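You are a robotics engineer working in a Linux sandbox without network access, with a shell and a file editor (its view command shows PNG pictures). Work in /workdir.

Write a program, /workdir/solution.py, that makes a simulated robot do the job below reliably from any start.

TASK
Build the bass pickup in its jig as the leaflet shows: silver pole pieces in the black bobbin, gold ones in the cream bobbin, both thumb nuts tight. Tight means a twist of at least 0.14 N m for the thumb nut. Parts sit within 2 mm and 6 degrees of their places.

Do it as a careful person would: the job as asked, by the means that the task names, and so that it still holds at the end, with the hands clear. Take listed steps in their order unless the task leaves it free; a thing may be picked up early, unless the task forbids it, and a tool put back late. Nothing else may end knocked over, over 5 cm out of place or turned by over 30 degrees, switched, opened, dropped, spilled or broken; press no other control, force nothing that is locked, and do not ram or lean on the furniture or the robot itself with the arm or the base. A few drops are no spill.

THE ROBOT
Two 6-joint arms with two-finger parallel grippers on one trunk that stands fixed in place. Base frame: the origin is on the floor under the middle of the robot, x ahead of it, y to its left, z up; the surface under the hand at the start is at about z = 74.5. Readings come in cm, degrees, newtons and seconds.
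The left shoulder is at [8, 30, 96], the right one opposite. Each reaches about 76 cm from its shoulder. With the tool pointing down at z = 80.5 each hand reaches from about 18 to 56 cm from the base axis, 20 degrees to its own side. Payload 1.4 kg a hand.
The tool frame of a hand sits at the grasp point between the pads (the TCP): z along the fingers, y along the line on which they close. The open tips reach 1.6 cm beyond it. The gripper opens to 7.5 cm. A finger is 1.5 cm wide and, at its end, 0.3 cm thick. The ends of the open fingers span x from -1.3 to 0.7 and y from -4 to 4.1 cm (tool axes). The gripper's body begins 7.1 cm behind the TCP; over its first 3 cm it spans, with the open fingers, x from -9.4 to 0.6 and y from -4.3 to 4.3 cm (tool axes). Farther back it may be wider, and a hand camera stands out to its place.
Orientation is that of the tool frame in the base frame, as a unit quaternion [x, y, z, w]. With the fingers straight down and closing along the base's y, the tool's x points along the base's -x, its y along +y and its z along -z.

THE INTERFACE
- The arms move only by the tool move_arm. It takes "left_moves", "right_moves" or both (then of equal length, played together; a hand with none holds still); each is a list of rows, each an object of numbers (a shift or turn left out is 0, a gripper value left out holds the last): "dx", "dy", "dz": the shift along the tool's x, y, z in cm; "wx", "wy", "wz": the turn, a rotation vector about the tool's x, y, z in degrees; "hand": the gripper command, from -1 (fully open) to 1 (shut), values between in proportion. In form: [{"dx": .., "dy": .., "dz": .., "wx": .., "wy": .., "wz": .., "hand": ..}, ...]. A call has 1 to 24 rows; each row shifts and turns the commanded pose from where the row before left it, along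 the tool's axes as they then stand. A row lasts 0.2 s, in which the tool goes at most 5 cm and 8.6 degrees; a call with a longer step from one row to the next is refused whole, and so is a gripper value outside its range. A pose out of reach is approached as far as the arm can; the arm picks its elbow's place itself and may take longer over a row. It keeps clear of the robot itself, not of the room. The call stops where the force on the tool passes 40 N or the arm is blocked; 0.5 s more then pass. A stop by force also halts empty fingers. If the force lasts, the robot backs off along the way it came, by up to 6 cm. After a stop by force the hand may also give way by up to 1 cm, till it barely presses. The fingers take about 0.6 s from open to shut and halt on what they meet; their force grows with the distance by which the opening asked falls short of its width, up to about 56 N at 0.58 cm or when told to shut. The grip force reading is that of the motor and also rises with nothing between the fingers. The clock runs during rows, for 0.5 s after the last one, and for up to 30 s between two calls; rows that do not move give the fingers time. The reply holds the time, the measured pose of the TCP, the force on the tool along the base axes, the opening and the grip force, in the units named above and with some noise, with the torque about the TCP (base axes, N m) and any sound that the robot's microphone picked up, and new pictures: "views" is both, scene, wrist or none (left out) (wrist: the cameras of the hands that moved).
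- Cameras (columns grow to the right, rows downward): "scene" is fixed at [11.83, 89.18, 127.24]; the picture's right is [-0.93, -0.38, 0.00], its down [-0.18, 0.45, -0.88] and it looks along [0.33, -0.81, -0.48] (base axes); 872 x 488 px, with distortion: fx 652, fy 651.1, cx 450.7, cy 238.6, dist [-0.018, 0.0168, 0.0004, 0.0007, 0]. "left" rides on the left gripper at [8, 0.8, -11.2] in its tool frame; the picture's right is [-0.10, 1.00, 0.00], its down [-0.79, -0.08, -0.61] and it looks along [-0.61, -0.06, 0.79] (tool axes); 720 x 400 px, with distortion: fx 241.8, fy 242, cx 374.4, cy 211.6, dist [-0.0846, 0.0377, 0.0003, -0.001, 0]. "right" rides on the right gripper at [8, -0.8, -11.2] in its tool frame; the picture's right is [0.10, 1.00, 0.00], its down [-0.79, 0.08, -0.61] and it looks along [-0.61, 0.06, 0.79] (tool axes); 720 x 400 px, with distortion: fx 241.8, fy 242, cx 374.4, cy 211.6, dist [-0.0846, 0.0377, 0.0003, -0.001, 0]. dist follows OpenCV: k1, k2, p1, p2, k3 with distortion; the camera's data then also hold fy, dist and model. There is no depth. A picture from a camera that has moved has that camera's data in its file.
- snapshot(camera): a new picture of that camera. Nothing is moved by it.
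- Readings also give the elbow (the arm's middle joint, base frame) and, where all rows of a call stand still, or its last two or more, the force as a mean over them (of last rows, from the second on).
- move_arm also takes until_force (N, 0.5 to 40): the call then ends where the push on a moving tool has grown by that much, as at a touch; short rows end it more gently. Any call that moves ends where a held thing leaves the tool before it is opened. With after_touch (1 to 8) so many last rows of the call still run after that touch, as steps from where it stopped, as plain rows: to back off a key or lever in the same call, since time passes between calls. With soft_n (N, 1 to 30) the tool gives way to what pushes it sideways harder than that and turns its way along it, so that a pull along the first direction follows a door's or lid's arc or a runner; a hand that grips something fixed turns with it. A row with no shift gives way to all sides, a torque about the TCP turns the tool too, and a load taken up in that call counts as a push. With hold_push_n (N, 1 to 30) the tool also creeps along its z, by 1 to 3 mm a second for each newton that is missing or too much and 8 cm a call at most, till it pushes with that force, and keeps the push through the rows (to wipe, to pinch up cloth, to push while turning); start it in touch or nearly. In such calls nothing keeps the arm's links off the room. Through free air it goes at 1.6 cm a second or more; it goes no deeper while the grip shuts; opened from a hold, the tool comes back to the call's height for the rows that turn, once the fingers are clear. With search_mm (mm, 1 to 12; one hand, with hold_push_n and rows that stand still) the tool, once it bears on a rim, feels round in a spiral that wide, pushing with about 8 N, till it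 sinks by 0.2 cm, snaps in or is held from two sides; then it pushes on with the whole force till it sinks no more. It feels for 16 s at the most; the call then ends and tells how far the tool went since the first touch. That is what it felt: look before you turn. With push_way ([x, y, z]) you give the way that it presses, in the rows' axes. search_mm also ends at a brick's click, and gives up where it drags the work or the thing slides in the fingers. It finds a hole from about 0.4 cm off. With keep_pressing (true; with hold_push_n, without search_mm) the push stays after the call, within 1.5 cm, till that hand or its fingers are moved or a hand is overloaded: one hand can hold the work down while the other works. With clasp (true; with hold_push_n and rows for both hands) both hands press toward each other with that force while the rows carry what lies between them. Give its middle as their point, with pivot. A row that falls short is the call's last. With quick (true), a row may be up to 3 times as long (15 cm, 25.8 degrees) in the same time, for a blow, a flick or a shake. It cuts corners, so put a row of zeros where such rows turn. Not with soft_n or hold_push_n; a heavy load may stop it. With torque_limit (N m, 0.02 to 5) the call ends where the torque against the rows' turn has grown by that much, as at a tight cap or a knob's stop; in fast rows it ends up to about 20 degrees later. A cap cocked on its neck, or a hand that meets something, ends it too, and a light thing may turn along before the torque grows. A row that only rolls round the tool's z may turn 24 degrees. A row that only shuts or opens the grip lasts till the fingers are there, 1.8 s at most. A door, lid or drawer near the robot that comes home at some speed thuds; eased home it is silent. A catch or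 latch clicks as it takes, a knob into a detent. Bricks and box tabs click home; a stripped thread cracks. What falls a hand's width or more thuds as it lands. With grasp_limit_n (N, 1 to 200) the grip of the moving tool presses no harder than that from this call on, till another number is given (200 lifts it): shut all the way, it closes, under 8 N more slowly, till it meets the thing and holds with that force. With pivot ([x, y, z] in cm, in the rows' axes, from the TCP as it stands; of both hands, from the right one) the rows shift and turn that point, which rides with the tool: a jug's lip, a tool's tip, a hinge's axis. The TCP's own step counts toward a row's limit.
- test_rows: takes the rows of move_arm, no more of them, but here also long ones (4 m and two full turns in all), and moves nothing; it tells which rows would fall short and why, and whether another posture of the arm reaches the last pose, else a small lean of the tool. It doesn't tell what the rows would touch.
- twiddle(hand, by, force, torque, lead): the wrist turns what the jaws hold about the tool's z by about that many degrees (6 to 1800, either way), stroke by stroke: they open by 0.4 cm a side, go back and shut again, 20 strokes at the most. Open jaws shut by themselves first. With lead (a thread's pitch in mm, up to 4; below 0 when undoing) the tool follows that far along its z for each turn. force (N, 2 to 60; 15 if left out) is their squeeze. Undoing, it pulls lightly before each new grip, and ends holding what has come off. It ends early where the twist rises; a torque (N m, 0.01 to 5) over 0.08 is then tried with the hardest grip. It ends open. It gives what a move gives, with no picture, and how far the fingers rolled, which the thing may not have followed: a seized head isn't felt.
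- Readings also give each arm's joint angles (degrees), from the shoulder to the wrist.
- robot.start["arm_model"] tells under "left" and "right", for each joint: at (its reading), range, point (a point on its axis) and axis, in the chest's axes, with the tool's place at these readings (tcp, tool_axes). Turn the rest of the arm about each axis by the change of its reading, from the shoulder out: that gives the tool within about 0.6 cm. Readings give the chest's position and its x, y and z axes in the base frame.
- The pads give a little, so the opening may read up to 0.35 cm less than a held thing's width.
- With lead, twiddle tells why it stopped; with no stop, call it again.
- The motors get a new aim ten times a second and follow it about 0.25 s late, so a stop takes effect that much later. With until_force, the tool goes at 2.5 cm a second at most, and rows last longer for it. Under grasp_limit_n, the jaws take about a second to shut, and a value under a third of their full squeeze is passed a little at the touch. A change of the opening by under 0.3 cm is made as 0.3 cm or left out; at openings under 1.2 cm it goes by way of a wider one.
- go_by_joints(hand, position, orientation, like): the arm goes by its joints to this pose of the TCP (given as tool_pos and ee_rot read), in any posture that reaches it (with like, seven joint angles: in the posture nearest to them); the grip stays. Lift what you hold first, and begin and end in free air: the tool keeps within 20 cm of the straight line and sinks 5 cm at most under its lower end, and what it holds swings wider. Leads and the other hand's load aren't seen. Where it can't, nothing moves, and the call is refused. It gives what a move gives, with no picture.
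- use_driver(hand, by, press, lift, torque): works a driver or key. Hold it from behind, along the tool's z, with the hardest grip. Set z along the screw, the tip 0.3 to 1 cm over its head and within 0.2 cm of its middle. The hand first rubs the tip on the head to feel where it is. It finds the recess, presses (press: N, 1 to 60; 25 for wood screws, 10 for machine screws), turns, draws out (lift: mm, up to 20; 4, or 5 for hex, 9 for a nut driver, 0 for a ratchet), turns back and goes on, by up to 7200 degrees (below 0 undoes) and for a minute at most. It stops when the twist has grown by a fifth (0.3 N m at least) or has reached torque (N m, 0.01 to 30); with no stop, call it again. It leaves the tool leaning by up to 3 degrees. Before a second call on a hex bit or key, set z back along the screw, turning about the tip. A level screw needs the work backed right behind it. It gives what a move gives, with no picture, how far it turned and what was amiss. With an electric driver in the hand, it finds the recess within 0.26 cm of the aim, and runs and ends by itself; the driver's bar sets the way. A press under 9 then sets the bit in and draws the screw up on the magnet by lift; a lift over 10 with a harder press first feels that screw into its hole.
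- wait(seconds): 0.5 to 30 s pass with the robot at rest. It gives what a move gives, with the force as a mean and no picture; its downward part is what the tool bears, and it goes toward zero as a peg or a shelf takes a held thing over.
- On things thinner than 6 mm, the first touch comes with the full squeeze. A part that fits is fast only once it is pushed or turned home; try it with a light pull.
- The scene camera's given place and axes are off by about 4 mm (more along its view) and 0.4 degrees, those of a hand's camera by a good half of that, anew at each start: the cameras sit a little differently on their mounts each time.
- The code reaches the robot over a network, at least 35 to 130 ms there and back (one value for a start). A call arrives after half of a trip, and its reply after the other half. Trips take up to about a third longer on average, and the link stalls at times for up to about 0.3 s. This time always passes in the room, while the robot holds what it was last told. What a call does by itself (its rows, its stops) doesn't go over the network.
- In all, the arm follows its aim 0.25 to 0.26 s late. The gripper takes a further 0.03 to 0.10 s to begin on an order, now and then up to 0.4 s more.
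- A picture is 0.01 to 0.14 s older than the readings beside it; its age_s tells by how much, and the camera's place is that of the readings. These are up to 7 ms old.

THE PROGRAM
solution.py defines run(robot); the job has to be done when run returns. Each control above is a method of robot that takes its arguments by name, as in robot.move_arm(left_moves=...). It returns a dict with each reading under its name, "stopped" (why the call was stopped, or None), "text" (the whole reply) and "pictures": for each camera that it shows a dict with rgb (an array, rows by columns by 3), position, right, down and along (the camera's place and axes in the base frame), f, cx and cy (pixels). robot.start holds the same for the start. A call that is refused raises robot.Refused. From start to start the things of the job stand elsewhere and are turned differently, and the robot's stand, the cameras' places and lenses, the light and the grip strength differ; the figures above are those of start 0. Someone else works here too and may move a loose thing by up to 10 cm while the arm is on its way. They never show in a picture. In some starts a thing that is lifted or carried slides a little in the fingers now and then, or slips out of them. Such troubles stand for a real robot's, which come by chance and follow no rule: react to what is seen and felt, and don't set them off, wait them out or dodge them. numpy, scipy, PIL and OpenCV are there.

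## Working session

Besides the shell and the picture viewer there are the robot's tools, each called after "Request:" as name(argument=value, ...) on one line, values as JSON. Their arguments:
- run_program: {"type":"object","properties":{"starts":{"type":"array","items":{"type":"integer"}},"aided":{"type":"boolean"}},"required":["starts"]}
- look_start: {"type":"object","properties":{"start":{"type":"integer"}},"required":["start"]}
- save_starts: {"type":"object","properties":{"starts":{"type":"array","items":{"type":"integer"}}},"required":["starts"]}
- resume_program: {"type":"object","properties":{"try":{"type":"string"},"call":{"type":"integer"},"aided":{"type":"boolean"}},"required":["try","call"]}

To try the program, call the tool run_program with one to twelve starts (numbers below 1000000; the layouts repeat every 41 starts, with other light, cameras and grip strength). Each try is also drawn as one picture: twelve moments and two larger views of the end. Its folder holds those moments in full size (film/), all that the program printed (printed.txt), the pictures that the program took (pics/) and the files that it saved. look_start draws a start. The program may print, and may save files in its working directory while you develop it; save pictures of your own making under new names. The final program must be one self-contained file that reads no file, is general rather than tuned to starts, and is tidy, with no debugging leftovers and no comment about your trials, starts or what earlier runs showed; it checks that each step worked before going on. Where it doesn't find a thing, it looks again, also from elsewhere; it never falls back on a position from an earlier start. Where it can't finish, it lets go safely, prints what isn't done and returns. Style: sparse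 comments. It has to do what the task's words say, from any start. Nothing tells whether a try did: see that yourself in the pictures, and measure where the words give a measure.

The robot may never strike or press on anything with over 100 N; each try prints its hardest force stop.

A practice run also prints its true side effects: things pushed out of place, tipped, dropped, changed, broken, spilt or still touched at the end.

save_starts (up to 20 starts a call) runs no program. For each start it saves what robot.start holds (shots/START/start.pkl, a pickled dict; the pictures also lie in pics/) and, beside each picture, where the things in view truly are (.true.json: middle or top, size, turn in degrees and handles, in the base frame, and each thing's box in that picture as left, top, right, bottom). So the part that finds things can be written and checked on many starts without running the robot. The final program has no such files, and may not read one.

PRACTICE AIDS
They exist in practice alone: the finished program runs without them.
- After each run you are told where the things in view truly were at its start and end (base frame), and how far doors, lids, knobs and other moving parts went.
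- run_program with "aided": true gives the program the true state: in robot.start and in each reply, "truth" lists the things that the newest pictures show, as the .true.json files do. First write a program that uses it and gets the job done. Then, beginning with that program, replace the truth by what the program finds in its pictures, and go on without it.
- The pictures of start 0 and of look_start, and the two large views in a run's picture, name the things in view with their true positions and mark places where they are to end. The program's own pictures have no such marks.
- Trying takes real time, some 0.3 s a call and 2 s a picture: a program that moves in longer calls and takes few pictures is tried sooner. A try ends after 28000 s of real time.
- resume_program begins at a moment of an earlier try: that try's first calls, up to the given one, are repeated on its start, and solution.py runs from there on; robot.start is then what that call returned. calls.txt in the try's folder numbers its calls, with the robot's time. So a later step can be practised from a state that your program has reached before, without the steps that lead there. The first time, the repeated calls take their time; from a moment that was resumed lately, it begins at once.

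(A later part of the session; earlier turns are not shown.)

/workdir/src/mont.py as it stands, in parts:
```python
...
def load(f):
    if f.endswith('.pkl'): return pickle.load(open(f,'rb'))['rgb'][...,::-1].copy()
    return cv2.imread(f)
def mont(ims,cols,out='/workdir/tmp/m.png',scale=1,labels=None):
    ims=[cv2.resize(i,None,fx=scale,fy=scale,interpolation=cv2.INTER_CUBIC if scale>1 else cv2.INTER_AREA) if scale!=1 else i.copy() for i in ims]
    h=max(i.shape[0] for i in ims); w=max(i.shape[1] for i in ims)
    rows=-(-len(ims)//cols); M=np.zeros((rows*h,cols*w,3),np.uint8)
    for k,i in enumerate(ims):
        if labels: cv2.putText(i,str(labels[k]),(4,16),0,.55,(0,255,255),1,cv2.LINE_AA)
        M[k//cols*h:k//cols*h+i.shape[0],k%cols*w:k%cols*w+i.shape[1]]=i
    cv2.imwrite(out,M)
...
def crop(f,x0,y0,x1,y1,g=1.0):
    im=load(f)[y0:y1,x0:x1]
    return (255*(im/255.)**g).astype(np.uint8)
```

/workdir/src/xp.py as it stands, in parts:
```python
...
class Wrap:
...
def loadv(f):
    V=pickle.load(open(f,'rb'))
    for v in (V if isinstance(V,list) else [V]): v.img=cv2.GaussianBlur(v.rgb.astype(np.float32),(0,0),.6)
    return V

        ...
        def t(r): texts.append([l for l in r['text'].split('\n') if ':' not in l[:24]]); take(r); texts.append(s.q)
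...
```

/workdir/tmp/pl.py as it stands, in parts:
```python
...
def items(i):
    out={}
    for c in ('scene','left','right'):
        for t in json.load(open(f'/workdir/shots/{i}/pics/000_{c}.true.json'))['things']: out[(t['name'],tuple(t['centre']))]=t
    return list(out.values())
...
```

```bash
cd /workdir; ls runs/088_start1036/pics | grep scene.png | head -8; ls runs/088_start1036/pics | grep png | sort -n | awk 'NR>150 && NR<260' | tr '\n' ' '; cat runs/088_start1036/pics/150_left.json 2>/dev/null | head -c 600; cat src/mont.py; cat src/rig.py; cat src/edges.py
```

```text
000_scene.png
412_left.png 414_left.png 416_left.png 419_left.png 421_left.png 423_left.png 425_left.png 427_left.png 429_left.png 431_left.png 433_left.png 435_left.png 437_left.png 439_left.png 441_left.png 443_left.png 446_left.png 448_left.png 450_left.png 452_left.png 456_right.png 458_right.png 460_right.png 462_right.png 464_right.png 466_right.png 468_right.png 470_right.png 473_right.png 475_right.png 477_right.png 479_right.png 486_left.png 488_left.png 490_left.png 492_left.png 494_left.png 496_left.png 498_left.png 500_left.png 502_left.png 504_left.png 506_left.png 508_left.png 510_left.png 512_left.png 514_left.png 516_left.png 519_left.png 521_left.png 523_left.png 525_left.png 527_left.png 529_left.png 531_left.png 533_left.png 535_left.png 541_right.png 544_right.png 546_right.png 548_right.png 550_right.png 552_right.png 554_right.png 556_right.png 558_right.png 560_right.png 562_right.png 564_right.png 566_right.png 568_right.png 570_right.png 572_right.png 578_left.png 580_left.png 582_left.png 584_left.png 586_left.png 588_left.png 590_left.png 592_left.png 594_left.png 596_left.png 598_left.png 600_left.png 602_left.png 607_right.png 609_right.png 611_right.png 613_right.png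 615_right.png 617_right.png 619_right.png 621_right.png 626_left.png 628_left.png 630_left.png 633_left.png 635_left.png 637_left.png 639_left.png 641_left.png 643_left.png 645_left.png 647_left.png 649_left.png 651_left.png 653_left.png 655_left.png {"position": [36.85, 15.68, 91.5], "right": [0.089, 0.9944, 0.057], "down": [0.5397, -0.0963, 0.8363], "along": [0.8371, -0.0437, -0.5452], "f": 241.8, "cx": 374.4, "cy": 211.6, "fy": 242.0, "dist": [-0.0846, 0.0377, 0.0003, -0.001, 0], "model": "radial", "age_s": 0.043}import cv2, numpy as np, pickle, sys
def load(f):
    if f.endswith('.pkl'): return pickle.load(open(f,'rb'))['rgb'][...,::-1].copy()
    return cv2.imread(f)
def mont(ims,cols,out='/workdir/tmp/m.png',scale=1,labels=None):
    ims=[cv2.resize(i,None,fx=scale,fy=scale,interpolation=cv2.INTER_CUBIC if scale>1 else cv2.INTER_AREA) if scale!=1 else i.copy() for i in ims]
    h=max(i.shape[0] for i in ims); w=max(i.shape[1] for i in ims)
    rows=-(-len(ims)//cols); M=np.zeros((rows*h,cols*w,3),np.uint8)
    for k,i in enumerate(ims):
        if labels: cv2.putText(i,str(labels[k]),(4,16),0,.55,(0,255,255),1,cv2.LINE_AA)
        M[k//cols*h:k//cols*h+i.shape[0],k%cols*w:k%cols*w+i.shape[1]]=i
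    cv2.imwrite(out,M)
if __name__=='__main__':
    mont([load(f) for f in sys.argv[3:]],int(sys.argv[1]),scale=float(sys.argv[2]),labels=[f.split('/')[-1] for f in sys.argv[3:]])
def crop(f,x0,y0,x1,y1,g=1.0):
    im=load(f)[y0:y1,x0:x1]
    return (255*(im/255.)**g).astype(np.uint8)
from plan import *

HANDS = tuple(SIDE)
SURVEYS = [((-20, -7, 6), (-32, -16, 0, 16, 32), 24, 0), ((-26, -13, 0, 13), (-40, -24, -8, 8, 24, 40), 20, 25),
           ((-21, -10, 1, 12), (-44, -31, -18, -6, 6, 18, 31, 44), 17, -25)]


class Trouble(Exception):
    """A step did not go as planned."""


class Rig:
    """The robot at its table: both arms and the way from place to place."""

    def __init__(self, robot, board):
        self.robot, self.board, self.room = robot, board, Room(board)
        self.arms = {hand: Arm(robot, hand, self.board) for hand in HANDS}
        for hand, arm in self.arms.items():
            arm.look(robot.start["pictures"][hand])
            arm.sync()
        self.busy, self.surveys = set(HANDS), 0

    def use(self, hand):
        """Gives this arm, with the other one out of the way."""
        for other in self.busy - {hand}:
            self.park(self.arms[other])
        if hand not in self.busy:
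            self.arms[hand].sync()
        self.busy = {hand}
        return self.arms[hand]

    def park(self, arm):
        s = SIDE[arm.hand]
        self.travel(arm, inv(self.board) @ frame(tool(40 * s, 0), (23, 44 * s, 99)))

    def travel(self, arm, goal, load=None, opening=None):
        """Up, across by the joints at a height that is clear, and down."""
        start = arm.pose
        for height in np.arange(min(start[2, 3], goal[2, 3]), 32, 1.5):
            stops = [arm.joints_for(raised(T, max(height - T[2, 3], 0))) for T in (start, goal)]
            across = np.array([arm.tool_at(q) for q in self.between(arm, *stops, 3.0)])
            if self.room.clearance(across, max(arm.width, opening or 0), load).min() > 1.5:
                break
        path = [arm.q]
        for T in self.steps(start, max(height - start[2, 3], 0)):
            path.append(arm.joints_for(T))
        options = {} if opening is None else {"openings": {len(path) - 1: opening}, "grasp_limit_n": 200}
        path += self.between(arm, path[-1], stops[1], 7.0)
        path += [arm.joints_for(T) for T in self.steps(goal, max(height - goal[2, 3], 0))[-2::-1] + [goal]]
        stopped = arm.follow(path[1:], **options)
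        if stopped:
            raise Trouble(stopped)

    @staticmethod
    def steps(T, rise):
        n = math.ceil(rise / 2.0)
        return [raised(T, rise * (k + 1) / n) for k in range(n)]

    @staticmethod
    def between(arm, a, b, step):
        span = np.linalg.norm(forward(arm.hand, a)[:3, 3] - forward(arm.hand, b)[:3, 3])
        n = max(1, math.ceil(max(np.abs(b - a).max(), 2 * span) / step))
        return [a + (b - a) * (k + 1) / n for k in range(n)]

    def viewpoint(self, hand, target, distance, turn=0.0):
        """The best pose from which the hand's camera has the target in free sight, after its cost. Rolled, it can look down behind the jig."""
        arm = self.arms[hand]
        toward = target[:2] - arm.shoulder
        rolls = (-100, -70, 0, 70, 100) if target[0] > JIG[1][0] else [0]
        yaw, lean, roll, far, row = lattice(range(-60, 61, 15), range(-20, 66, 5), rolls, [1, 1.2, 1.45, 1.75], [-0.3, -0.42, -0.55]).T
        T = hinge(2, math.degrees(math.atan2(toward[1], toward[0])) + yaw, 0) @ hinge(1, -lean, 0) @ hinge(2, roll, 0) @ frame(DOWN)
        sight = np.einsum("nij,nj->ni", T[:, :3, :3] @ arm.mount[:3, :3], unit(np.c_[0 * row, row, 1 + 0 * row]))
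        T[:, :3, 3] = target - distance * far[:, None] * sight - T[:, :3, :3] @ arm.mount[:3, 3]
        cost = 0.3 * arm.strain(T) + np.abs(yaw + 0.4 * roll - turn) / 30 + 6 * (1 + sight[:, 2]) + 2.5 * (far - 1) + 3 * np.abs(row + 0.42) + 0.5 * (roll != 0)
        on = cost < np.inf
        cost[on] += np.where(self.room.clearance(T[on], FULL_OPENING) < 2.5, np.inf, 0)
        return cost.min(), T[cost.argmin()]

    def view_from(self, arm, pose):
        try:
            self.travel(arm, pose, opening=FULL_OPENING)
        except Trouble as trouble:
            print("On the way to a viewpoint:", trouble)
        return arm.look()

    def survey(self):
        """Pictures of the whole table from both hands, each time from other places."""
        xs, ys, distance, turn = SURVEYS[self.surveys % len(SURVEYS)]
        self.surveys += 1
        targets = [(x, y, 0) for k, y in enumerate(ys) for x in xs[::1 if k % 2 else -1]]
        options = {hand: [self.viewpoint(hand, target, distance, turn * SIDE[hand]) for target in targets] for hand in HANDS}
        costs = {hand: np.array([cost for cost, _ in options[hand]]) for hand in HANDS}
        views = []
        for hand in HANDS:
            arm = self.use(hand)
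            for k in np.flatnonzero(costs[hand] < np.minimum(*costs.values()) + 1.5)[::int(SIDE[hand])]:
                views.append(self.view_from(arm, options[hand][k][1]))
        return views
from cam import *


def unit(v):
    v = np.asarray(v, float)
    return v / np.maximum(np.linalg.norm(v, axis=-1, keepdims=True), 1e-9)


def lattice(*axes):
    return np.stack(np.meshgrid(*axes, indexing="ij"), -1).reshape(-1, len(axes))


def move(T, P):
    return np.asarray(P, float) @ T[:3, :3].T + T[:3, 3]


def placed(T, P):
    """The points P at each of the poses T."""
    return P @ np.swapaxes(T[..., :3, :3], -1, -2) + T[..., None, :3, 3]


def segment(a, b, out, step=0.4, margin=0.15):
    """Edge samples as rows of (point, tangent, outward direction)."""
    a, b = np.asarray(a, float), np.asarray(b, float)
    length = np.linalg.norm(b - a)
    n = max(2, int(length / step))
    m = min(margin / length, 0.3)
    P = a + np.linspace(m, 1 - m, n)[:, None] * (b - a)
    return np.stack([P, np.tile((b - a) / length, (n, 1)), np.tile(out, (n, 1))], 1)


def rectangle(x0, x1, y0, y1, z, sign=1.0, step=0.4):
    return np.concatenate([segment((x0, y0, z), (x0, y1, z), (-sign, 0, 0), step), segment((x1, y0, z), (x1, y1, z), (sign, 0, 0), step),
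                           segment((x0, y0, z), (x1, y0, z), (0, -sign, 0), step), segment((x0, y1, z), (x1, y1, z), (0, sign, 0), step)])


def circle(centre, r, n=20, sign=1.0):
    a = np.linspace(0, 2 * np.pi, n, endpoint=False)
    d = np.stack([np.cos(a), np.sin(a), 0 * a], 1)
    return np.stack([centre + r * d, d[:, [1, 0, 2]] * [-1, 1, 0], sign * d], 1)


def box_outline(eye, lo, hi, r=0.0, step=0.4):
    """The silhouette of a box whose edges are rounded by r."""
    ends = np.array([np.add(lo, r), np.subtract(hi, r)])
    out = []
    for k in range(3):
        i, j = (k + 1) % 3, (k + 2) % 3
        for si in (0, 1):
            for sj in (0, 1):
                if ((eye[i] - ends[si, i]) * (2 * si - 1) > 0) == ((eye[j] - ends[sj, j]) * (2 * sj - 1) > 0):
                    continue
                a, b, o = ends[0].copy(), ends[1].copy(), np.zeros(3)
                a[i] = b[i] = ends[si, i]
                a[j] = b[j] = ends[sj, j]
                o[i], o[j] = 2 * si - 1, 2 * sj - 1
                n = unit(np.cross(b - a, a - eye))
                n *= np.sign(n @ o)
                out.append(segment(a + r * n, b + r * n, n, step))
    return np.concatenate(out)


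def hits_box(eye, P, lo, hi, upto=1.0):
    d = P - eye
    d = np.where(np.abs(d) < 1e-9, 1e-9, d)
    a, b = (np.asarray(lo) - eye) / d, (np.asarray(hi) - eye) / d
    near, far = np.minimum(a, b).max(-1), np.maximum(a, b).min(-1)
    return (near < far) & (far > 0) & (near < upto)


def greenness(c):
    return (c[..., 1] - c[..., 0]) / (c[..., 1] + c[..., 0] + 12.0)


def is_felt(c):
    return (greenness(c) > 0.07) & (c[..., 1] > 0.88 * c[..., 2])


def is_wood(c):
    return (greenness(c) < 0.02) & (c[..., 0] > 1.2 * c[..., 2]) & (c[..., 0] > 45)


def felt_border(inner, outer):
    return is_felt(outer) & is_wood(inner)


def in_picture(view, E):
    uv = view.project(E[:, 0])
    t = view.project(E[:, 0] + 0.05 * E[:, 1]) - uv
    n = unit(t[:, ::-1] * [1, -1])
    n *= np.sign(((view.project(E[:, 0] + 0.05 * E[:, 2]) - uv) * n).sum(1))[:, None]
    ok = (uv > 4).all(1) & (uv < [view.w - 5, view.h - 5]).all(1) & (np.linalg.norm(t, axis=1) > 0.03)
    return uv, n, ok


def seek(view, uv, n, reach, gate=None, least=8.0):
    """Offsets along n to the strongest nearby edges, and their contrast."""
    s = np.arange(-reach - 2.5, reach + 2.51, 0.5)
    at = uv[:, None] + s[None, :, None] * n[:, None]
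    side = 0.8 * n[:, None, ::-1] * [1, -1]
    prof = (view.sample(view.img, at) + view.sample(view.img, at + side) + view.sample(view.img, at - side)) / 3
    g = np.linalg.norm(prof[:, 6:-2] - prof[:, 2:-6], axis=2)
    mid = g[:, 1:-1]
    score = mid * (mid >= g[:, :-2]) * (mid > g[:, 2:]) * (mid > least)
    if gate is not None:
        score = score * gate(prof[:, :-10], prof[:, 10:])
    k = np.argmax(np.sqrt(score) / (1 + (s[5:-5] / (0.7 * reach)) ** 2), 1)
    i = np.arange(len(k))
    a, b, c = g[i, k], g[i, k + 1], g[i, k + 2]
    return s[5:-5][k] + 0.25 * np.clip((a - c) / np.minimum(a - 2 * b + c, -1e-6), -1, 1), score[i, k]


def hole_border(inner, outer):
    return is_wood(outer) & (inner[..., 0] < 0.7 * outer[..., 0])
```

```bash
cd /workdir; awk '{print $1,$2,$4}' runs/088_start1036/calls.txt | awk '$2>300 && $2<900 && $3=="snapshot"' | wc -l; python - <<'E'
import sys,glob,json,re
sys.path.insert(0,'src')
fs=sorted(glob.glob('runs/088_start1036/pics/*.png'),key=lambda f:int(f.split('/')[-1].split('_')[0]))
for f in fs[60:175]:
    j=json.load(open(f[:-3]+'json')); print(f.split('/')[-1][:-4],[round(x) for x in j['position']],end='; ')
E
```

```text
172
168_left [43, 9, 92]; 170_left [44, 16, 92]; 172_left [47, 23, 92]; 174_left [31, 22, 94]; 176_left [31, 22, 90]; 178_left [31, 22, 90]; 182_left [50, 9, 97]; 184_left [50, 10, 96]; 187_left [50, 10, 95]; 189_left [50, 10, 95]; 200_left [50, 10, 94]; 204_left [48, 19, 93]; 207_left [42, 9, 92]; 209_left [45, 8, 93]; 211_left [43, 16, 92]; 213_left [50, 20, 93]; 215_left [28, 3, 94]; 217_left [28, 3, 91]; 220_left [28, 3, 91]; 223_left [50, 11, 96]; 225_left [50, 11, 96]; 232_left [50, 12, 95]; 234_left [50, 12, 95]; 244_left [50, 12, 94]; 248_left [48, 21, 93]; 250_left [44, 11, 93]; 253_left [45, 9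, 93]; 255_left [43, 17, 93]; 257_left [49, 22, 93]; 260_left [38, -8, 96]; 262_left [38, -9, 92]; 264_left [38, -9, 92]; 266_left [38, -9, 92]; 270_left [50, 14, 97]; 272_left [50, 13, 96]; 276_left [50, 14, 95]; 278_left [50, 14, 95]; 286_left [50, 13, 94]; 291_left [47, 23, 93]; 293_left [44, 12, 93]; 295_left [45, 11, 93]; 297_left [42, 19, 92]; 299_left [49, 22, 93]; 301_left [44, -1, 94]; 303_left [43, -1, 91]; 305_left [44, -1, 91]; 311_left [50, 15, 96]; 313_left [50, 16, 95]; 316_left [50, 16, 95]; 318_left [50, 16, 95]; 325_left [50, 16, 94]; 330_left [47, 25, 93]; 332_left [44, 14, 93]; 334_left [46, 14, 93]; 336_left [42, 21, 92]; 338_left [49, 24, 93]; 340_left [47, 19, 91]; 342_left [43, 11, 92]; 344_left [44, 15, 92]; 347_left [47, 23, 92]; 349_left [45, 24, 92]; 351_left [43, 16, 93]; 353_left [47, 26, 94]; 355_left [43, 16, 94]; 357_left [41, 28, 95]; 359_left [41, 25, 96]; 362_left [47, 19, 91]; 364_left [42, 11, 92]; 366_left [43, 17, 92]; 368_left [47, 23, 92]; 370_left [47, 22, 92]; 372_left [44, 15, 91]; 374_left [50, 27, 93]; 376_left [43, 20, 93]; 379_left [47, 19, 91]; 381_left [42, 11, 92]; 383_left [44, 16, 92]; 385_left [46, 23, 92]; 387_left [48, 20, 90]; 389_left [45, 12, 90]; 391_left [49, 24, 92]; 393_left [42, 15, 93]; 395_left [43, 15, 93]; 397_left [39, 8, 93]; 400_left [45, 16, 94]; 402_left [39, 8, 94]; 404_left [47, 19, 92]; 406_left [42, 11, 92]; 408_left [44, 15, 92]; 410_left [46, 23, 92]; 412_left [18, -5, 95]; 414_left [26, -4, 92]; 416_left [35, -5, 89]; 419_left [49, -2, 94]; 421_left [52, 9, 93]; 423_left [40, 7, 93]; 425_left [33, 8, 95]; 427_left [23, 7, 96]; 429_left [24, 23, 96]; 431_left [36, 24, 96]; 433_left [42, 21, 94]; 435_left [55, 21, 94]; 437_left [54, 36, 93]; 439_left [43, 34, 94]; 441_left [37, 40, 95]; 443_left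 [23, 40, 96]; 446_left [23, 56, 96]; 448_left [34, 49, 94]; 450_left [42, 44, 95]; 452_left [56, 46, 97]; 456_right [20, 4, 95]; 458_right [27, 3, 93]; 460_right [37, 1, 90]; 462_right [48, 0, 94]; 464_right [51, -10, 92]; 
```

```bash
cd /workdir; python - <<'E'
import sys
sys.path.insert(0,'src')
from mont import *
ns=[291,293,295,297,299,330,332,334,336,338]
mont([crop(f'runs/088_start1036/pics/{n}_left.png',310,55,440,165,0.8) for n in ns],5,scale=2.4,labels=ns)
E
```

```text
(no output)
```

View /workdir/tmp/m.png

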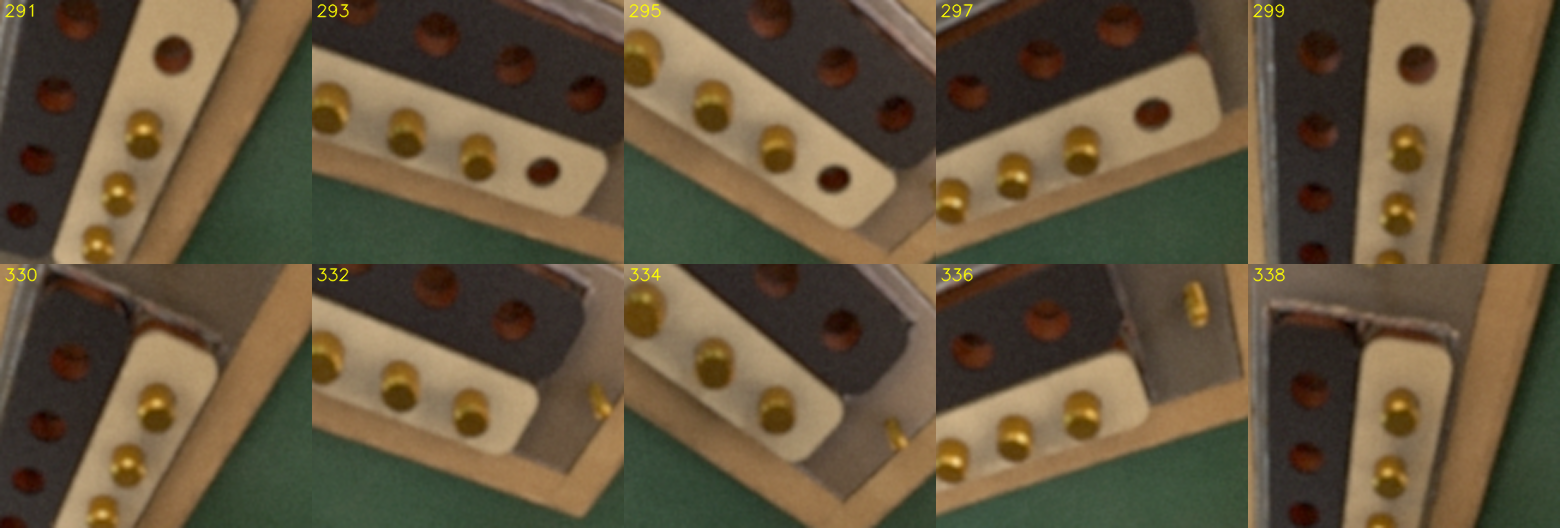

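```bash
cd /workdir; grep -n "def fit_part" -B2 -A48 src/*.py | cut -d- -f3- | cut -c1-190; grep -n "def paleness" -A22 src/detect.py; cat src/cam.py; grep -n "def see_in_jig" -A20 src/job.py; for d in runs/*/; do n=$(ls $d | grep -c '\.view$'); [ $n -gt 0 ] && echo -n "$d:$n "; done; df -h /workdir | tail -1
```

```text
src/shapes.py:221:def fit_part(shape, T, spread, views, reach, others=()):
    """The same, but a bobbin is also tried one hole along, where most of its edges fit as well."""
    best = fit_edges(shape, T, spread, views, reach, others)
    fits = [fit_edges(shape, best[0] @ frame(None, (0, y, 0)), spread, views, 0.18, others) for y in (1.9, -1.9) if shape is BOBBIN]
    return max([best] + [fit for fit in fits if fit[2] > max(best[2] + 0.09, 0.5)], key=lambda fit: fit[2])
234:def paleness(shape, T, views):
235-    """Above 0 for a silver pole or a cream bobbin, by its median colour against the wood's. Slanting views glare, so they come last."""
236-    normals = unit(shape.skin[:, 3:])
237-    P, N = move(T, shape.skin[:, :3] * (0.8 + 0.2 * np.abs(normals))), normals @ T[:3, :3].T
238-    telling, seen = np.abs(normals[:, 2]) > 0 if shape is BOBBIN else N[:, 2] > 0.5, []
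239-    for view in views:
240-        facing = (N * unit(view.T[:3, 3] - P)).sum(1)
241-        on = telling & (facing > 0.15) & in_sight(view, P)
242-        if on.any():
243-            seen.append(((facing[on] ** 2).sum() / np.linalg.norm(view.T[:3, 3] - T[:3, 3]), view, P[on]))
244-    seen = [(view.sample(view.img, view.project(P)) + 5) / (np.median(view.img[is_wood(view.img)], 0) + 5)
245-            for worth, view, P in sorted(seen, key=lambda s: -s[0])[:3] if worth > 0.4 * max(s[0] for s in seen)]
246-    if not seen:
247-        return 0.0
248-    c = np.median(np.concatenate(seen), 0)
249-    return math.log(c[2] / c[0] / 0.9 if shape is POLE else c[1] / (0.45 + 0.3 * abs(T[2, 2])))
import cv2
from kin import *


class View:
    """A picture with its lens; T is the camera's pose in the frame that the caller works in."""

    def __init__(self, pic):
        self.rgb = pic["rgb"]
        self.img = cv2.GaussianBlur(self.rgb.astype(np.float32), (0, 0), 0.6)
        self.h, self.w = self.rgb.shape[:2]
        self.f = np.array([pic["f"], pic.get("fy", pic["f"])])
        self.c = np.array([pic["cx"], pic["cy"]])
        self.dist = np.array(pic.get("dist", np.zeros(5)), float)
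        R = np.array([pic["right"], pic["down"], pic["along"]], float).T
        self.given = frame(Rotation.from_matrix(R).as_matrix(), pic["position"])
        self.T = self.given.copy()

    def pixels(self, Q):
        z = np.maximum(Q[..., 2], 0.3)
        x, y = np.clip(Q[..., 0] / z, -2.2, 2.2), np.clip(Q[..., 1] / z, -2.2, 2.2)
        k1, k2, p1, p2, k3 = self.dist
        r2 = x * x + y * y
        g = 1 + r2 * (k1 + r2 * (k2 + r2 * k3))
        u = x * g + 2 * p1 * x * y + p2 * (r2 + 2 * x * x)
        v = y * g + p1 * (r2 + 2 * y * y) + 2 * p2 * x * y
        return np.where((Q[..., 2] > 0.3)[..., None], np.stack([u, v], -1) * self.f + self.c, -1e4)

    def project(self, P, T=None):
        T = self.T if T is None else T
        return self.pixels((np.asarray(P, float) - T[:3, 3]) @ T[:3, :3])

    def rays(self, uv):
        K = np.array([[self.f[0], 0, self.c[0]], [0, self.f[1], self.c[1]], [0, 0, 1]])
        stop = (cv2.TERM_CRITERIA_COUNT, 30, 0)
        n = cv2.undistortPointsIter(np.asarray(uv, float).reshape(-1, 1, 2), K, self.dist, None, None, stop)[:, 0]
        d = np.c_[n, np.ones(len(n))] @ self.T[:3, :3].T
        return d / np.linalg.norm(d, axis=1, keepdims=True)

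    def sample(self, img, uv):
        uv = np.asarray(uv, np.float32)
        m = uv.reshape(-1, uv.shape[-2], 2) if uv.ndim > 2 else uv[None]
        out = cv2.remap(img, m[..., 0], m[..., 1], cv2.INTER_LINEAR, borderMode=cv2.BORDER_REPLICATE)
        return out.reshape(uv.shape[:-1] + img.shape[2:])
47:    def see_in_jig(self, part, seat, guesses):
48-        """Measures a part that has been let go in the jig, starting from guesses (pose, play of turns, play of shifts)."""
49-        (rise, least), views, others = SEATED[part.shape.name], [], self.things(part, seat)
50-        for sides in ((-40, 40), (70, 0, -70)):
51-            views += self.views_of([seat[:3, 3]] * 3, 16, sides)
52-            fits = [fit_part(part.shape, T, spread_in(np.eye(3), turn, shift), views, 2 * max(shift), others) for T, turn, shift in guesses]
53-            T, _, share = fits[np.argmax([fit[2] - 0.04 * (k > 0) for k, fit in enumerate(fits)])]
54-            note("  in jig", twist(T, seat), np.array([f[2] for f in fits]), truth(self, part.shape, T))
55-            if share > least and T[2, 3] < seat[2, 3] + rise:
56-                break
57-        if share < least:
58-            raise Trouble(f"the {part.shape.name} is not where it was put")
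59-        part.pose, part.sharp = T, True
60-        self.map_room()
61-        if T[2, 3] > seat[2, 3] + rise:
62-            raise Trouble(f"the {part.shape.name} is not down in its place")
63-
64-    def guide(self, poses):
65-        """Leads the held part slowly through these poses, as far as what it meets lets it."""
66-        arm = self.holder
67-        corners = [arm.pose] + [T @ inv(self.in_hand) for T in poses]
runs/013_start0/:14 runs/014_start0/:10 runs/015_start0/:5 runs/016_start0/:24 runs/017_start1/:18 runs/018_start1/:20 runs/019_start1/:41 runs/020_start1/:11 runs/024_start0/:77 runs/028_start0/:62 runs/030_start0/:19 runs/031_start0/:15 runs/032_start0/:15 runs/033_start0/:35 runs/034_start0/:50 runs/035_start0/:81 runs/036_start0/:126 runs/040_start0/:112 runs/041_start0/:129 runs/042_start0/:81 runs/043_start0/:13 runs/044_start0/:25 runs/047_start0/:8 runs/048_start0/:62 runs/049_start0/:10 runs/050_start0/:11 runs/051_start0/:26 runs/052_start0/:18 runs/053_start0/:217 runs/053_start1/:37 runs/053_start2/:352 runs/053_start8/:225 runs/056_start0/:65 runs/056_start1/:62 runs/056_start2/:95 runs/056_start24/:49 runs/057_start0/:81 runs/057_start1/:84 runs/057_start2/:97 runs/057_start24/:86 runs/058_start1/:359 runs/058_start10/:328 runs/058_start21/:270 runs/058_start25/:445 runs/058_start29/:451 runs/058_start31/:324 runs/058_start36/:393 runs/058_start4/:219 runs/059_start23/:60 runs/059_start25/:61 runs/059_start29/:47 runs/059_start33/:62 runs/059_start4/:71 runs/059_start6/:61 runs/060_start19/:61 runs/060_start25/:58 runs/060_start27/:41 runs/060_start33/:48 runs/060_start38/:74 runs/060_start6/:98 runs/061_start43/:259 runs/061_start45/:317 runs/061_start47/:279 runs/061_start56/:340 runs/061_start59/:329 runs/061_start60/:301 runs/061_start64/:293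 runs/061_start74/:353 runs/062_start106/:81 runs/062_start108/:305 runs/062_start109/:255 runs/062_start110/:292 runs/062_start116/:225 runs/062_start117/:219 runs/062_start120/:321 runs/062_start85/:289 runs/062_start87/:296 runs/062_start89/:488 runs/062_start92/:243 runs/062_start98/:289 runs/063_start104/:399 runs/063_start112/:242 runs/063_start119/:249 runs/063_start121/:242 runs/063_start122/:235 runs/063_start127/:339 runs/063_start130/:303 runs/063_start147/:284 runs/063_start91/:279 runs/063_start93/:227 runs/063_start95/:324 runs/063_start99/:261 runs/064_start112/:35 runs/067_start168/:2 runs/067_start170/:2 runs/067_start182/:2 runs/067_start183/:2 runs/067_start187/:2 runs/067_start188/:2 runs/067_start189/:2 runs/067_start191/:2 runs/067_start193/:2 runs/067_start197/:2 runs/067_start202/:2 runs/067_start228/:2 runs/068_start187/:59 runs/069_start168/:95 runs/069_start170/:109 runs/069_start182/:111 runs/069_start183/:68 runs/069_start188/:46 runs/069_start189/:115 runs/069_start191/:55 runs/069_start193/:183 runs/069_start197/:68 runs/069_start202/:51 runs/069_start228/:70 runs/070_start170/:45 runs/070_start182/:54 runs/070_start189/:199 runs/070_start202/:44 runs/071_start230/:338 runs/071_start233/:244 runs/071_start235/:234 runs/071_start236/:266 runs/071_start237/:237 runs/071_start238/:314 runs/071_start239/:233 runs/071_start240/:258 runs/071_start250/:337 runs/071_start252/:317 runs/071_start258/:225 runs/071_start260/:244 runs/074_start300/:75 runs/074_start302/:88 runs/074_start303/:78 runs/074_start323/:74 runs/075_start304/:42 runs/075_start305/:40 runs/075_start306/:46 runs/076_start307/:317 runs/076_start308/:441 runs/076_start309/:330 runs/076_start310/:374 runs/076_start313/:313 runs/076_start314/:94 runs/076_start324/:290 runs/076_start325/:281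 runs/077_start325/:26 runs/078_start308/:62 runs/079_start314/:37 runs/080_start328/:342 runs/080_start329/:121 runs/080_start330/:421 runs/080_start332/:366 runs/080_start333/:525 runs/080_start336/:778 runs/080_start339/:303 runs/080_start343/:456 runs/082_start1026/:128 runs/087_start1026/:291 runs/087_start1029/:379 runs/087_start1031/:266 runs/087_start394/:440 /dev/vda        252G   39G   43G  48% /
```

```bash
cd /workdir; sed -n 1,110p src/shapes.py; cat src/dbg.py
```

```text
from arm import *
from scipy.spatial import ConvexHull


class Prism:
    """An upright prism with a rounded rectangle for its section."""

    def __init__(self, hx, hy, r, z0, z1, bevel=0.0, step=0.3):
        self.core, self.r, self.z0, self.z1, self.bevel = np.array([hx - r, hy - r]), r, z0, z1, bevel
        P, N, n = [], [], max(2, round(r * 1.57 / min(step, 0.45 * r)))
        corners = self.core * [(1, 1), (-1, 1), (-1, -1), (1, -1), (1, 1)]
        for k in range(4):
            for a in np.pi / 2 * (k + (np.arange(n) + 0.5) / n):
                N.append((math.cos(a), math.sin(a)))
                P.append(corners[k])
            m = round(np.linalg.norm(corners[k + 1] - corners[k]) / step)
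            for t in (np.arange(m) + 0.5) / max(m, 1):
                N.append((-math.sin(np.pi / 2 * k), math.cos(np.pi / 2 * k)))
                P.append(corners[k] + t * (corners[k + 1] - corners[k]))
        self.normal = np.c_[N, np.zeros(len(N))]
        self.rim = np.c_[P, np.zeros(len(N))] + r * self.normal
        self.points = np.concatenate([self.rim + [0, 0, z0], self.rim + [0, 0, z1]])

    def across(self, P):
        d = np.abs(P[..., :2]) - self.core
        return np.linalg.norm(np.maximum(d, 0), axis=-1) + np.minimum(d.max(-1), 0) - self.r

    def distance(self, P):
        a, b = self.across(P), np.maximum(self.z0 - P[..., 2], P[..., 2] - self.z1)
        return np.hypot(np.maximum(a, 0), np.maximum(b, 0)) + np.minimum(np.maximum(a, b), 0)

    def outline(self, eye, creases=False):
        """The silhouette, and with creases the rim between the side and the end that faces the eye."""
        facing = ((eye - self.rim) * self.normal).sum(1) > 0
        along = self.normal[:, [1, 0, 2]] * [-1, 1, 0]
        out = []
        for z, s in ((self.z0, -1), (self.z1, 1)):
            rim, slant = self.rim + [0, 0, z], unit(self.normal + [0, 0, s])
            grazing = unit(np.cross(along, eye - rim))
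            grazing *= np.sign((grazing * slant).sum(1))[:, None]
            core = rim - self.bevel * (self.normal + [0, 0, s])
            on = facing != ((eye[2] - z) * s > 0)
            out.append(np.stack([core + self.bevel * grazing, along, slant], 1)[on])
            if creases and unit(eye - [0, 0, z])[2] * s > 0.25:
                out.append(np.stack([core + self.bevel * self.normal, along, self.normal], 1)[facing & ~on])
        if self.z1 - self.z0 > 0.5:
            for corner in np.unique(self.core * [(1, 1), (-1, 1), (-1, -1), (1, -1)], axis=0):
                d = eye[:2] - corner
                for s in (1, -1):
                    a = math.atan2(d[1], d[0]) + s * math.acos(self.r / max(np.linalg.norm(d), self.r))
                    n = np.array([math.cos(a), math.sin(a)])
                    if (n * corner >= 0).all():
                        p = corner + self.r * n
                        out.append(segment((*p, self.z0), (*p, self.z1), (*n, 0), 0.2))
        return np.concatenate(out)

    def skin(self, step):
        """Points of the surface, each with its outward normal times its share of the area."""
        half, height = self.core + self.r, self.z1 - self.z0
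        n = np.maximum(np.round(2 * half / step), 3)
        cap = lattice(*((np.arange(k) + 0.5) / k * 2 * h - h for k, h in zip(n, half)))
        cap = cap[self.across(cap) < 0]
        area = (4 * half.prod() - (4 - np.pi) * self.r ** 2) / len(cap)
        rows = [(*p, z, 0, 0, s * area) for p in cap for z, s in ((self.z0, -1), (self.z1, 1))]
        gap = np.linalg.norm(np.roll(self.rim, 1, 0) - np.roll(self.rim, -1, 0), axis=1) / 2
        along, levels = np.cumsum(gap), max(1, round(height / step))
        count = max(8, round(along[-1] / step))
        for level in range(levels):
            for k in np.searchsorted(along, (np.arange(count) + 0.25 + level % 2 / 2) / count * along[-1]):
                rows.append((*self.rim[k, :2], self.z0 + (level + 0.5) / levels * height, *self.normal[k] * along[-1] * height / count / levels))
        return np.array(rows)

    def hides(self, eye, P):
        d = unit(eye - P)
        dz = np.where(np.abs(d[:, 2]) < 1e-6, 1e-6, d[:, 2])
        t = np.sort(np.clip((np.array([self.z0 + 0.01, self.z1 - 0.01]) - P[:, 2:]) / dz[:, None], 0, 2 * (self.core.max() + self.r) + 1), 1)
        steps = t[:, :1] + (t[:, 1:] - t[:, :1]) * np.linspace(0, 1, 8)
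        return (t[:, 1] > t[:, 0]) & (self.across(P[:, None] + steps[..., None] * d[:, None]).min(1) < -0.02)


class Shape:
    def __init__(self, name, solids, holes=(), creases=False, details=None):
        self.name, self.solids, self.details = name, solids, details or solids
        self.holes = [(circle(c, r, 12, -1), np.sign(side)) for c, r, side in holes]
        self.creases = creases
        self.points = np.concatenate([s.points for s in solids])
        self.size = np.ptp(self.points, axis=0)
        self.radius = np.linalg.norm(self.points, axis=1).max()
        skin = np.concatenate([s.skin(0.3 + 0.08 * self.radius) for s in solids])
        self.skin = skin[np.min([s.distance(skin[:, :3] + 0.05 * unit(skin[:, 3:])) for s in solids], 0) > 0]

    def distance(self, P):
        return np.min([s.distance(P) for s in self.solids], 0)

    def edges(self, eye):
        """The edges that an eye at this place sees."""
        E = [s.outline(eye, self.creases and k == 0) for k, s in enumerate(self.details)]
        E += [h for h, side in self.holes if unit(eye - h[0, 0])[2] * side > 0.25]
        E = np.concatenate(E)
        if len(self.details) > 1:
            E = E[~np.any([s.hides(eye, E[:, 0]) for s in self.details], 0)]
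        return E


class Lid(Shape):
    """A shape that is open below, so that the holes in its top show from the inside too."""

    def edges(self, eye):
        body, outer = self.solids[0], super().edges(eye)
        if eye[2] > body.z0:
from shapes import *
from mont import *
np.set_printoptions(precision=2,suppress=True,linewidth=220)
def overlay(view,items,centre,half=3.0,size=240,others=(),g=.7,raw=False):
    """zoomed crop round a world point with the model edges drawn"""
    c=view.project(np.array(centre,float)); r=half*view.f[0]/np.linalg.norm(np.array(centre)-view.T[:3,3]); k=size/(2*r)
    M=np.array([[k,0,size/2-k*c[0]],[0,k,size/2-k*c[1]]])
    im=cv2.warpAffine(view.rgb[...,::-1],M,(size,size),flags=cv2.INTER_CUBIC); im=(255*(im/255.)**g).astype(np.uint8)
    if not raw:
      for shape,T in items:
        for a in visible_edges(shape,T,view,others)[1]:
            p=M@np.r_[a,1]
            if abs(p).max()<2000: cv2.circle(im,tuple(np.int32(p*8)),8,(255,0,255),-1,cv2.LINE_AA,3)
    return im
def ang(T):
    return np.r_[T[:3,3],rotvec(T[:3,:3])]
SH={'wound bobbin':BOBBIN,'pole piece':POLE,'thumb nut':NUT,'bass pickup cover':COVER}
def true_board(items):
    b=[t for t in items if t['name']=='pickup kit board'][0]
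    return frame(rot([0,0,b['yaw']+90]),(*b['centre'][:2],75.4))
def truth_of(V):
    seen={}; B=true_board([t for v in V for t in v.truth])
    for v in V:
        for t in v.truth:
            if t['name'] in SH:
                c=np.array(t['centre']); k=[k for k in seen if k[0]==t['name'] and np.linalg.norm(np.array(k[1])-c)<.8]
                seen[k[0] if k else (t['name'],tuple(c))]=t
    return [(SH[t['name']],move(inv(B),t['centre']),t['tilt']) for t in seen.values()]
```

```bash
cd /workdir; sed -n 110,225p src/shapes.py; grep -h -B0 "in jig" runs/08[07]_*/log.txt | head -20; python - <<'E'
import sys; sys.path.insert(0,'src')
from xp import *
import glob
v=loadv(sorted(glob.glob('runs/087_start1031/*.view'))[150])[0]
print([t for t in v.truth if t['name'] in('pole piece','wound bobbin')][:3])
E
```

```text
        if eye[2] > body.z0:
            return outer
        inner = np.concatenate([rim for rim, _ in self.holes if rim[0, 0, 2] > 0])
        inner[:, 0, 2] = ceiling = body.z1 - 0.1
        mouth = inner[:, 0] + (eye - inner[:, 0]) * (body.z0 - ceiling) / (eye[2] - ceiling)
        return np.r_[outer[body.across(outer[:, 0]) > -0.3], inner[body.across(mouth) < -0.3]]


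HOLE_ROW, ROW, STUD = (-2.85, -0.95, 0.95, 2.85), 1.19, 6.05
POLE = Shape("pole", [Prism(0.46, 0.46, 0.46, -1.1, 1.1, 0.14, 0.15)], creases=True)
NUT = Shape("nut", [Prism(1.06, 1.06, 1.06, 0.51, 1.5, 0.04), Prism(0.48, 0.48, 0.48, -1.24, 0.51), Prism(0.72, 0.72, 0.72, -1.49, -1.24)],
            [((0, 0, -1.49), 0.2, -1)], creases=True)
BOBBIN = Shape("bobbin", [Prism(1.1, 4.41, 0.6, -0.65, 0.65)], [((0, y, 0.64 * s), 0.48, s) for y in HOLE_ROW for s in (1, -1)],
               details=[Prism(1.1, 4.41, 0.6, 0.47, 0.64), Prism(1.1, 4.41, 0.6, -0.64, -0.47), Prism(1.02, 4.33, 0.7, -0.47, 0.47)])
COVER = Lid("cover", [Prism(2.7, 4.88, 0.2, -1.0, 1.08, 0.05), Prism(0.9, 6.9, 0.22, -1.0, -0.74)],
            [((x, y, 1.08), 0.51, 1) for y in HOLE_ROW for x in (ROW, -ROW)]
            + [((0, y, 0.13 * side - 0.87), 0.26, side) for y in (STUD, -STUD) for side in (1, -1)])
STUD_POST = Shape("stud", [Prism(0.2, 0.2, 0.2, -0.65, 0.65, 0.08)])
RAILS_AT = Shape("rails", [Prism(2.5, 4.6, 0.05, -0.1, 0.38)]), frame(None, (0, 0, PLATE))


def hull_planes(points):
    return np.unique(ConvexHull(points).equations.round(4), axis=0)


FINGER_PLANES = hull_planes(np.r_[FINGER, FINGER[3:] + [0, 0.25, 0], [(0.8, 2.8, -6.5), (0.8, 0.3, -6.5), (-9, 0.3, -6.5)]])
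BODY_PLANES = hull_planes([(x, y, z) for x in (-9.4, 0.8) for y in (-6.6, 6.6) for z in (-6.0, -10.0)])


def behind(planes, eye, P, grow=0.0):
    """Whether the convex solid lies between the eye and each point."""
    a, b = planes[:, :3] @ eye + planes[:, 3] - grow, P @ planes[:, :3].T + planes[:, 3] - grow
    t = a / np.where(np.abs(a - b) < 1e-9, 1e-9, a - b)
    near, far = np.where(a > b, t, 0).max(1), np.where(a < b, t, 1).min(1)
    return (np.maximum(near, 0) < np.minimum(far, 1)) & ~((a > 0) & (b > 0)).any(1)


def behind_hand(tool_pose, width, eye, P, grow=0.08):
    back = inv(tool_pose)
    eye, P = move(back, eye), move(back, P)
    hidden = behind(BODY_PLANES, eye, P)
    for s in (1, -1):
        hidden |= behind(FINGER_PLANES, eye * [1, s, 1] - [0, width / 2, 0], P * [1, s, 1] - [0, width / 2, 0], grow)
    return hidden


def visible_edges(shape, T, view, others=()):
    eye = view.T[:3, 3]
    E = shape.edges(move(inv(T), eye))
    W = np.stack([move(T, E[:, 0]), E[:, 1] @ T[:3, :3].T, E[:, 2] @ T[:3, :3].T], 1)
    uv, n, ok = in_picture(view, W)
    for tool_pose, width in view.hands:
        ok &= ~behind_hand(tool_pose, width, eye, W[:, 0])
    for lo, hi in RACKS + [BOARD, JIG]:
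        ok &= ~hits_box(eye, W[:, 0] + [0, 0, 0.1], lo, hi)
    for other, at in others:
        back = inv(at)
        for solid in other.solids:
            ok &= ~solid.hides(move(back, eye), move(back, W[:, 0]))
    return E[ok, 0], uv[ok], n[ok]


def edge_scores(shape, poses, views, others=()):
    """How well each pose lies on edges in the views; the first pose decides which edges are in sight."""
    total = np.zeros(len(poses))
    for view in views:
        P, _, n = visible_edges(shape, poses[0], view, others)
        if len(P):
            every = slice(None, None, 1 + len(P) // 120)
            uv, n = view.project(np.float32(placed(poses, P[every]))), 1.3 * n[every]
            step = np.linalg.norm(view.sample(view.img, uv + n) - view.sample(view.img, uv - n), axis=-1)
            total += (step / (step + 15)).mean(1) * len(P)
    return total


def fit_edges(shape, T, spread, views, reach, others):
    """Moves a part's pose onto its edges in the views. Gives the pose, its covariance and the share of edges found.

    The spread is over turns and shifts along the outer axes; reach is how far off the pose may be, in cm.
    """
    prior, x, share = np.linalg.inv(spread), np.zeros(6), 0.0
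    H = prior
    for r in [r for r in (1.0, 0.65, 0.42, 0.28, 0.18) if r < 1.25 * reach] + [0.12, 0.1]:
        found, total = [], 0
        for view in views:
            P, uv, n = visible_edges(shape, shifted(T, x), view, others)
            if len(P):
                pixels = max(1.5, r * view.f[0] / np.linalg.norm(T[:3, 3] - view.T[:3, 3]))
                off, contrast = seek(view, uv, n, pixels, least=5.0)
                on = contrast > 0
                found.append((view, P[on], (uv + off[:, None] * n)[on], n[on], contrast[on] / (contrast[on] + 10), pixels))
                total += len(P)
        if sum(len(f[1]) for f in found) < 6:
            return shifted(T, x), spread, 0.0

        def misses(x):
            at = shifted(T, x)
            return np.concatenate([((view.project(move(at, P)) - q) * n).sum(1) for view, P, q, n, _, _ in found])

        trust = np.concatenate([f[4] for f in found])
        pixels = np.concatenate([np.full(len(f[1]), f[5]) for f in found])
        for scale in (0.6, 0.35, 0.25):
            e = misses(x)
            J = np.stack([misses(x + d) - e for d in 0.002 * np.eye(6)], 1) / 0.002
            w = trust / (1 + (e / (scale * pixels)) ** 2) / np.maximum(1.0, pixels / 2)
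            H = J.T @ (J * w[:, None]) + prior
            x = x - np.linalg.solve(H, J.T @ (w * e) + prior @ x)
        share = (trust * np.exp(-(misses(x) / 0.7) ** 2)).sum() / total
    return shifted(T, x), np.linalg.inv(H), share


def fit_part(shape, T, spread, views, reach, others=()):
    """The same, but a bobbin is also tried one hole along, where most of its edges fit as well."""
    best = fit_edges(shape, T, spread, views, reach, others)
    fits = [fit_edges(shape, best[0] @ frame(None, (0, y, 0)), spread, views, 0.18, others) for y in (1.9, -1.9) if shape is BOBBIN]
    return max([best] + [fit for fit in fits if fit[2] > max(best[2] + 0.09, 0.5)], key=lambda fit: fit[2])
  in jig [-0.21  1.56  0.11  0.05 -0.04 -0.03] [0.71 0.77 0.57 0.41 0.34 0.37] TRUE[ 0.06 -0.07 -0.02] t0 y0 #116
--
  in jig [-0.01  0.04  0.16  0.02 -0.02 -0.  ] [0.37 0.39 0.27 0.3  0.31 0.32] TRUE[ 0.03 -0.05 -0.05] t0 y0 #187
--
  in jig [-0.02 -0.05  0.   -0.09  0.06 -0.02] [0.64 0.16 0.18] TRUE[ 0.04 -0.08  0.03] t0 y11 #235
--
  in jig [ 0.01 -0.04  0.   -0.09 -0.02 -0.02] [0.6  0.19 0.15] TRUE[ 0.05 -0.1   0.03] t0 y-16 #281
--
  in jig [-0.04 -0.01  0.    0.02  0.06 -0.02] [0.59 0.25 0.24] TRUE[-0.   -0.07  0.03] t0 y-78 #376
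--
  in jig [-0.   -0.01  0.   -0.01  0.01 -0.02] [0.61 0.25 0.28] TRUE[ 0.02 -0.02  0.02] t0 y38 #408
--
  in jig [ 0.01 -0.01  0.    0.    0.    0.  ] [0.55 0.22 0.14] TRUE[ 0.03  0.   -0.  ] t0 y58 #461
--
  in jig [-0.02 -0.03  0.   -0.04  0.01 -0.01] [0.61 0.25 0.21] TRUE[ 0.07 -0.01  0.01] t0 y-22 #510
--
  in jig [-0.03 -0.03  0.    0.01  0.05 -0.01] [0.55 0.28 0.24] TRUE[ 0.07 -0.05  0.01] t180 y-79 #593
--
  in jig [-0.02 -0.03  0.    0.01  0.02 -0.01] [0.59 0.26 0.24] TRUE[ 0.07 -0.02  0.02] t0 y0 #621
--
[{'name': 'wound bobbin', 'centre': [58.4, -0.1, 78.3], 'size': [8.8, 2.2, 1.3], 'yaw': -90.0, 'tilt': 0, 'foot_top_z': [77.7, 79.0]}, {'name': 'pole piece', 'centre': [58.4, -2.9, 78.8], 'size': [1.0, 1.0, 2.2], 'yaw': 114.0, 'tilt': 0, 'foot_top_z': [77.7, 79.9]}, {'name': 'pole piece', 'centre': [58.3, -1.0, 78.8], 'size': [1.0, 1.0, 2.2], 'yaw': -29.0, 'tilt': 0, 'foot_top_z': [77.7, 79.9]}]
```

```bash
cd /workdir; cat > tmp/shares.py <<'E'
import re,glob,numpy as np,collections
D=collections.defaultdict(list)
for f in sorted(glob.glob('runs/0[678]*/log.txt')):
    step=None
    for l in open(f):
        if l.startswith('>>>'): step=re.sub(r' \d','',l[4:].strip())
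        m=re.match(r'\s+in jig \[(.*?)\] \[(.*?)\] TRUE\[(.*?)\]',l)
        if m:
            tw,sh,tr=(np.array(x.split(),float) for x in m.groups())
            D[step,np.linalg.norm(tr)<.3].append((sh.max(),f.split('/')[1]))
for k,v in sorted(D.items(),key=str):
    v.sort(); s=np.array([a for a,_ in v]); print(k,len(v),np.percentile(s,[0,2,10,50,90,100]).round(2),v[:3] if k[1] else v[-4:])
E
python tmp/shares.py | sed 's/np.float64//g'
```

```text
('black bobbin', np.False_) 4 [0.21 0.21 0.22 0.32 0.42 0.43] [((0.21), '080_start330'), ((0.23), '080_start330'), ((0.4), '080_start330'), ((0.43), '080_start330')]
('black bobbin', np.True_) 79 [0.27 0.34 0.39 0.51 0.61 0.68] [((0.27), '062_start110'), ((0.34), '063_start104'), ((0.34), '080_start336')]
('cover', np.True_) 60 [0.39 0.42 0.45 0.5  0.55 0.57] [((0.39), '062_start87'), ((0.42), '061_start56'), ((0.42), '062_start108')]
('cream bobbin', np.False_) 8 [0.3  0.3  0.31 0.5  0.51 0.52] [((0.5), '080_start329'), ((0.51), '080_start329'), ((0.51), '080_start329'), ((0.52), '080_start329')]
('cream bobbin', np.True_) 97 [0.52 0.53 0.57 0.71 0.8  0.84] [((0.52), '069_start183'), ((0.52), '087_start394'), ((0.53), '061_start60')]
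('gold pole', np.True_) 253 [0.25 0.4  0.48 0.59 0.65 0.71] [((0.25), '062_start110'), ((0.27), '062_start110'), ((0.3), '063_start130')]
('silver pole', np.True_) 240 [0.36 0.44 0.49 0.58 0.69 0.77] [((0.36), '062_start110'), ((0.4), '087_start1029'), ((0.42), '062_start85')]
('thumb nut', np.True_) 167 [0.3  0.36 0.41 0.51 0.57 0.61] [((0.3), '071_start250'), ((0.31), '063_start130'), ((0.36), '071_start230')]
```

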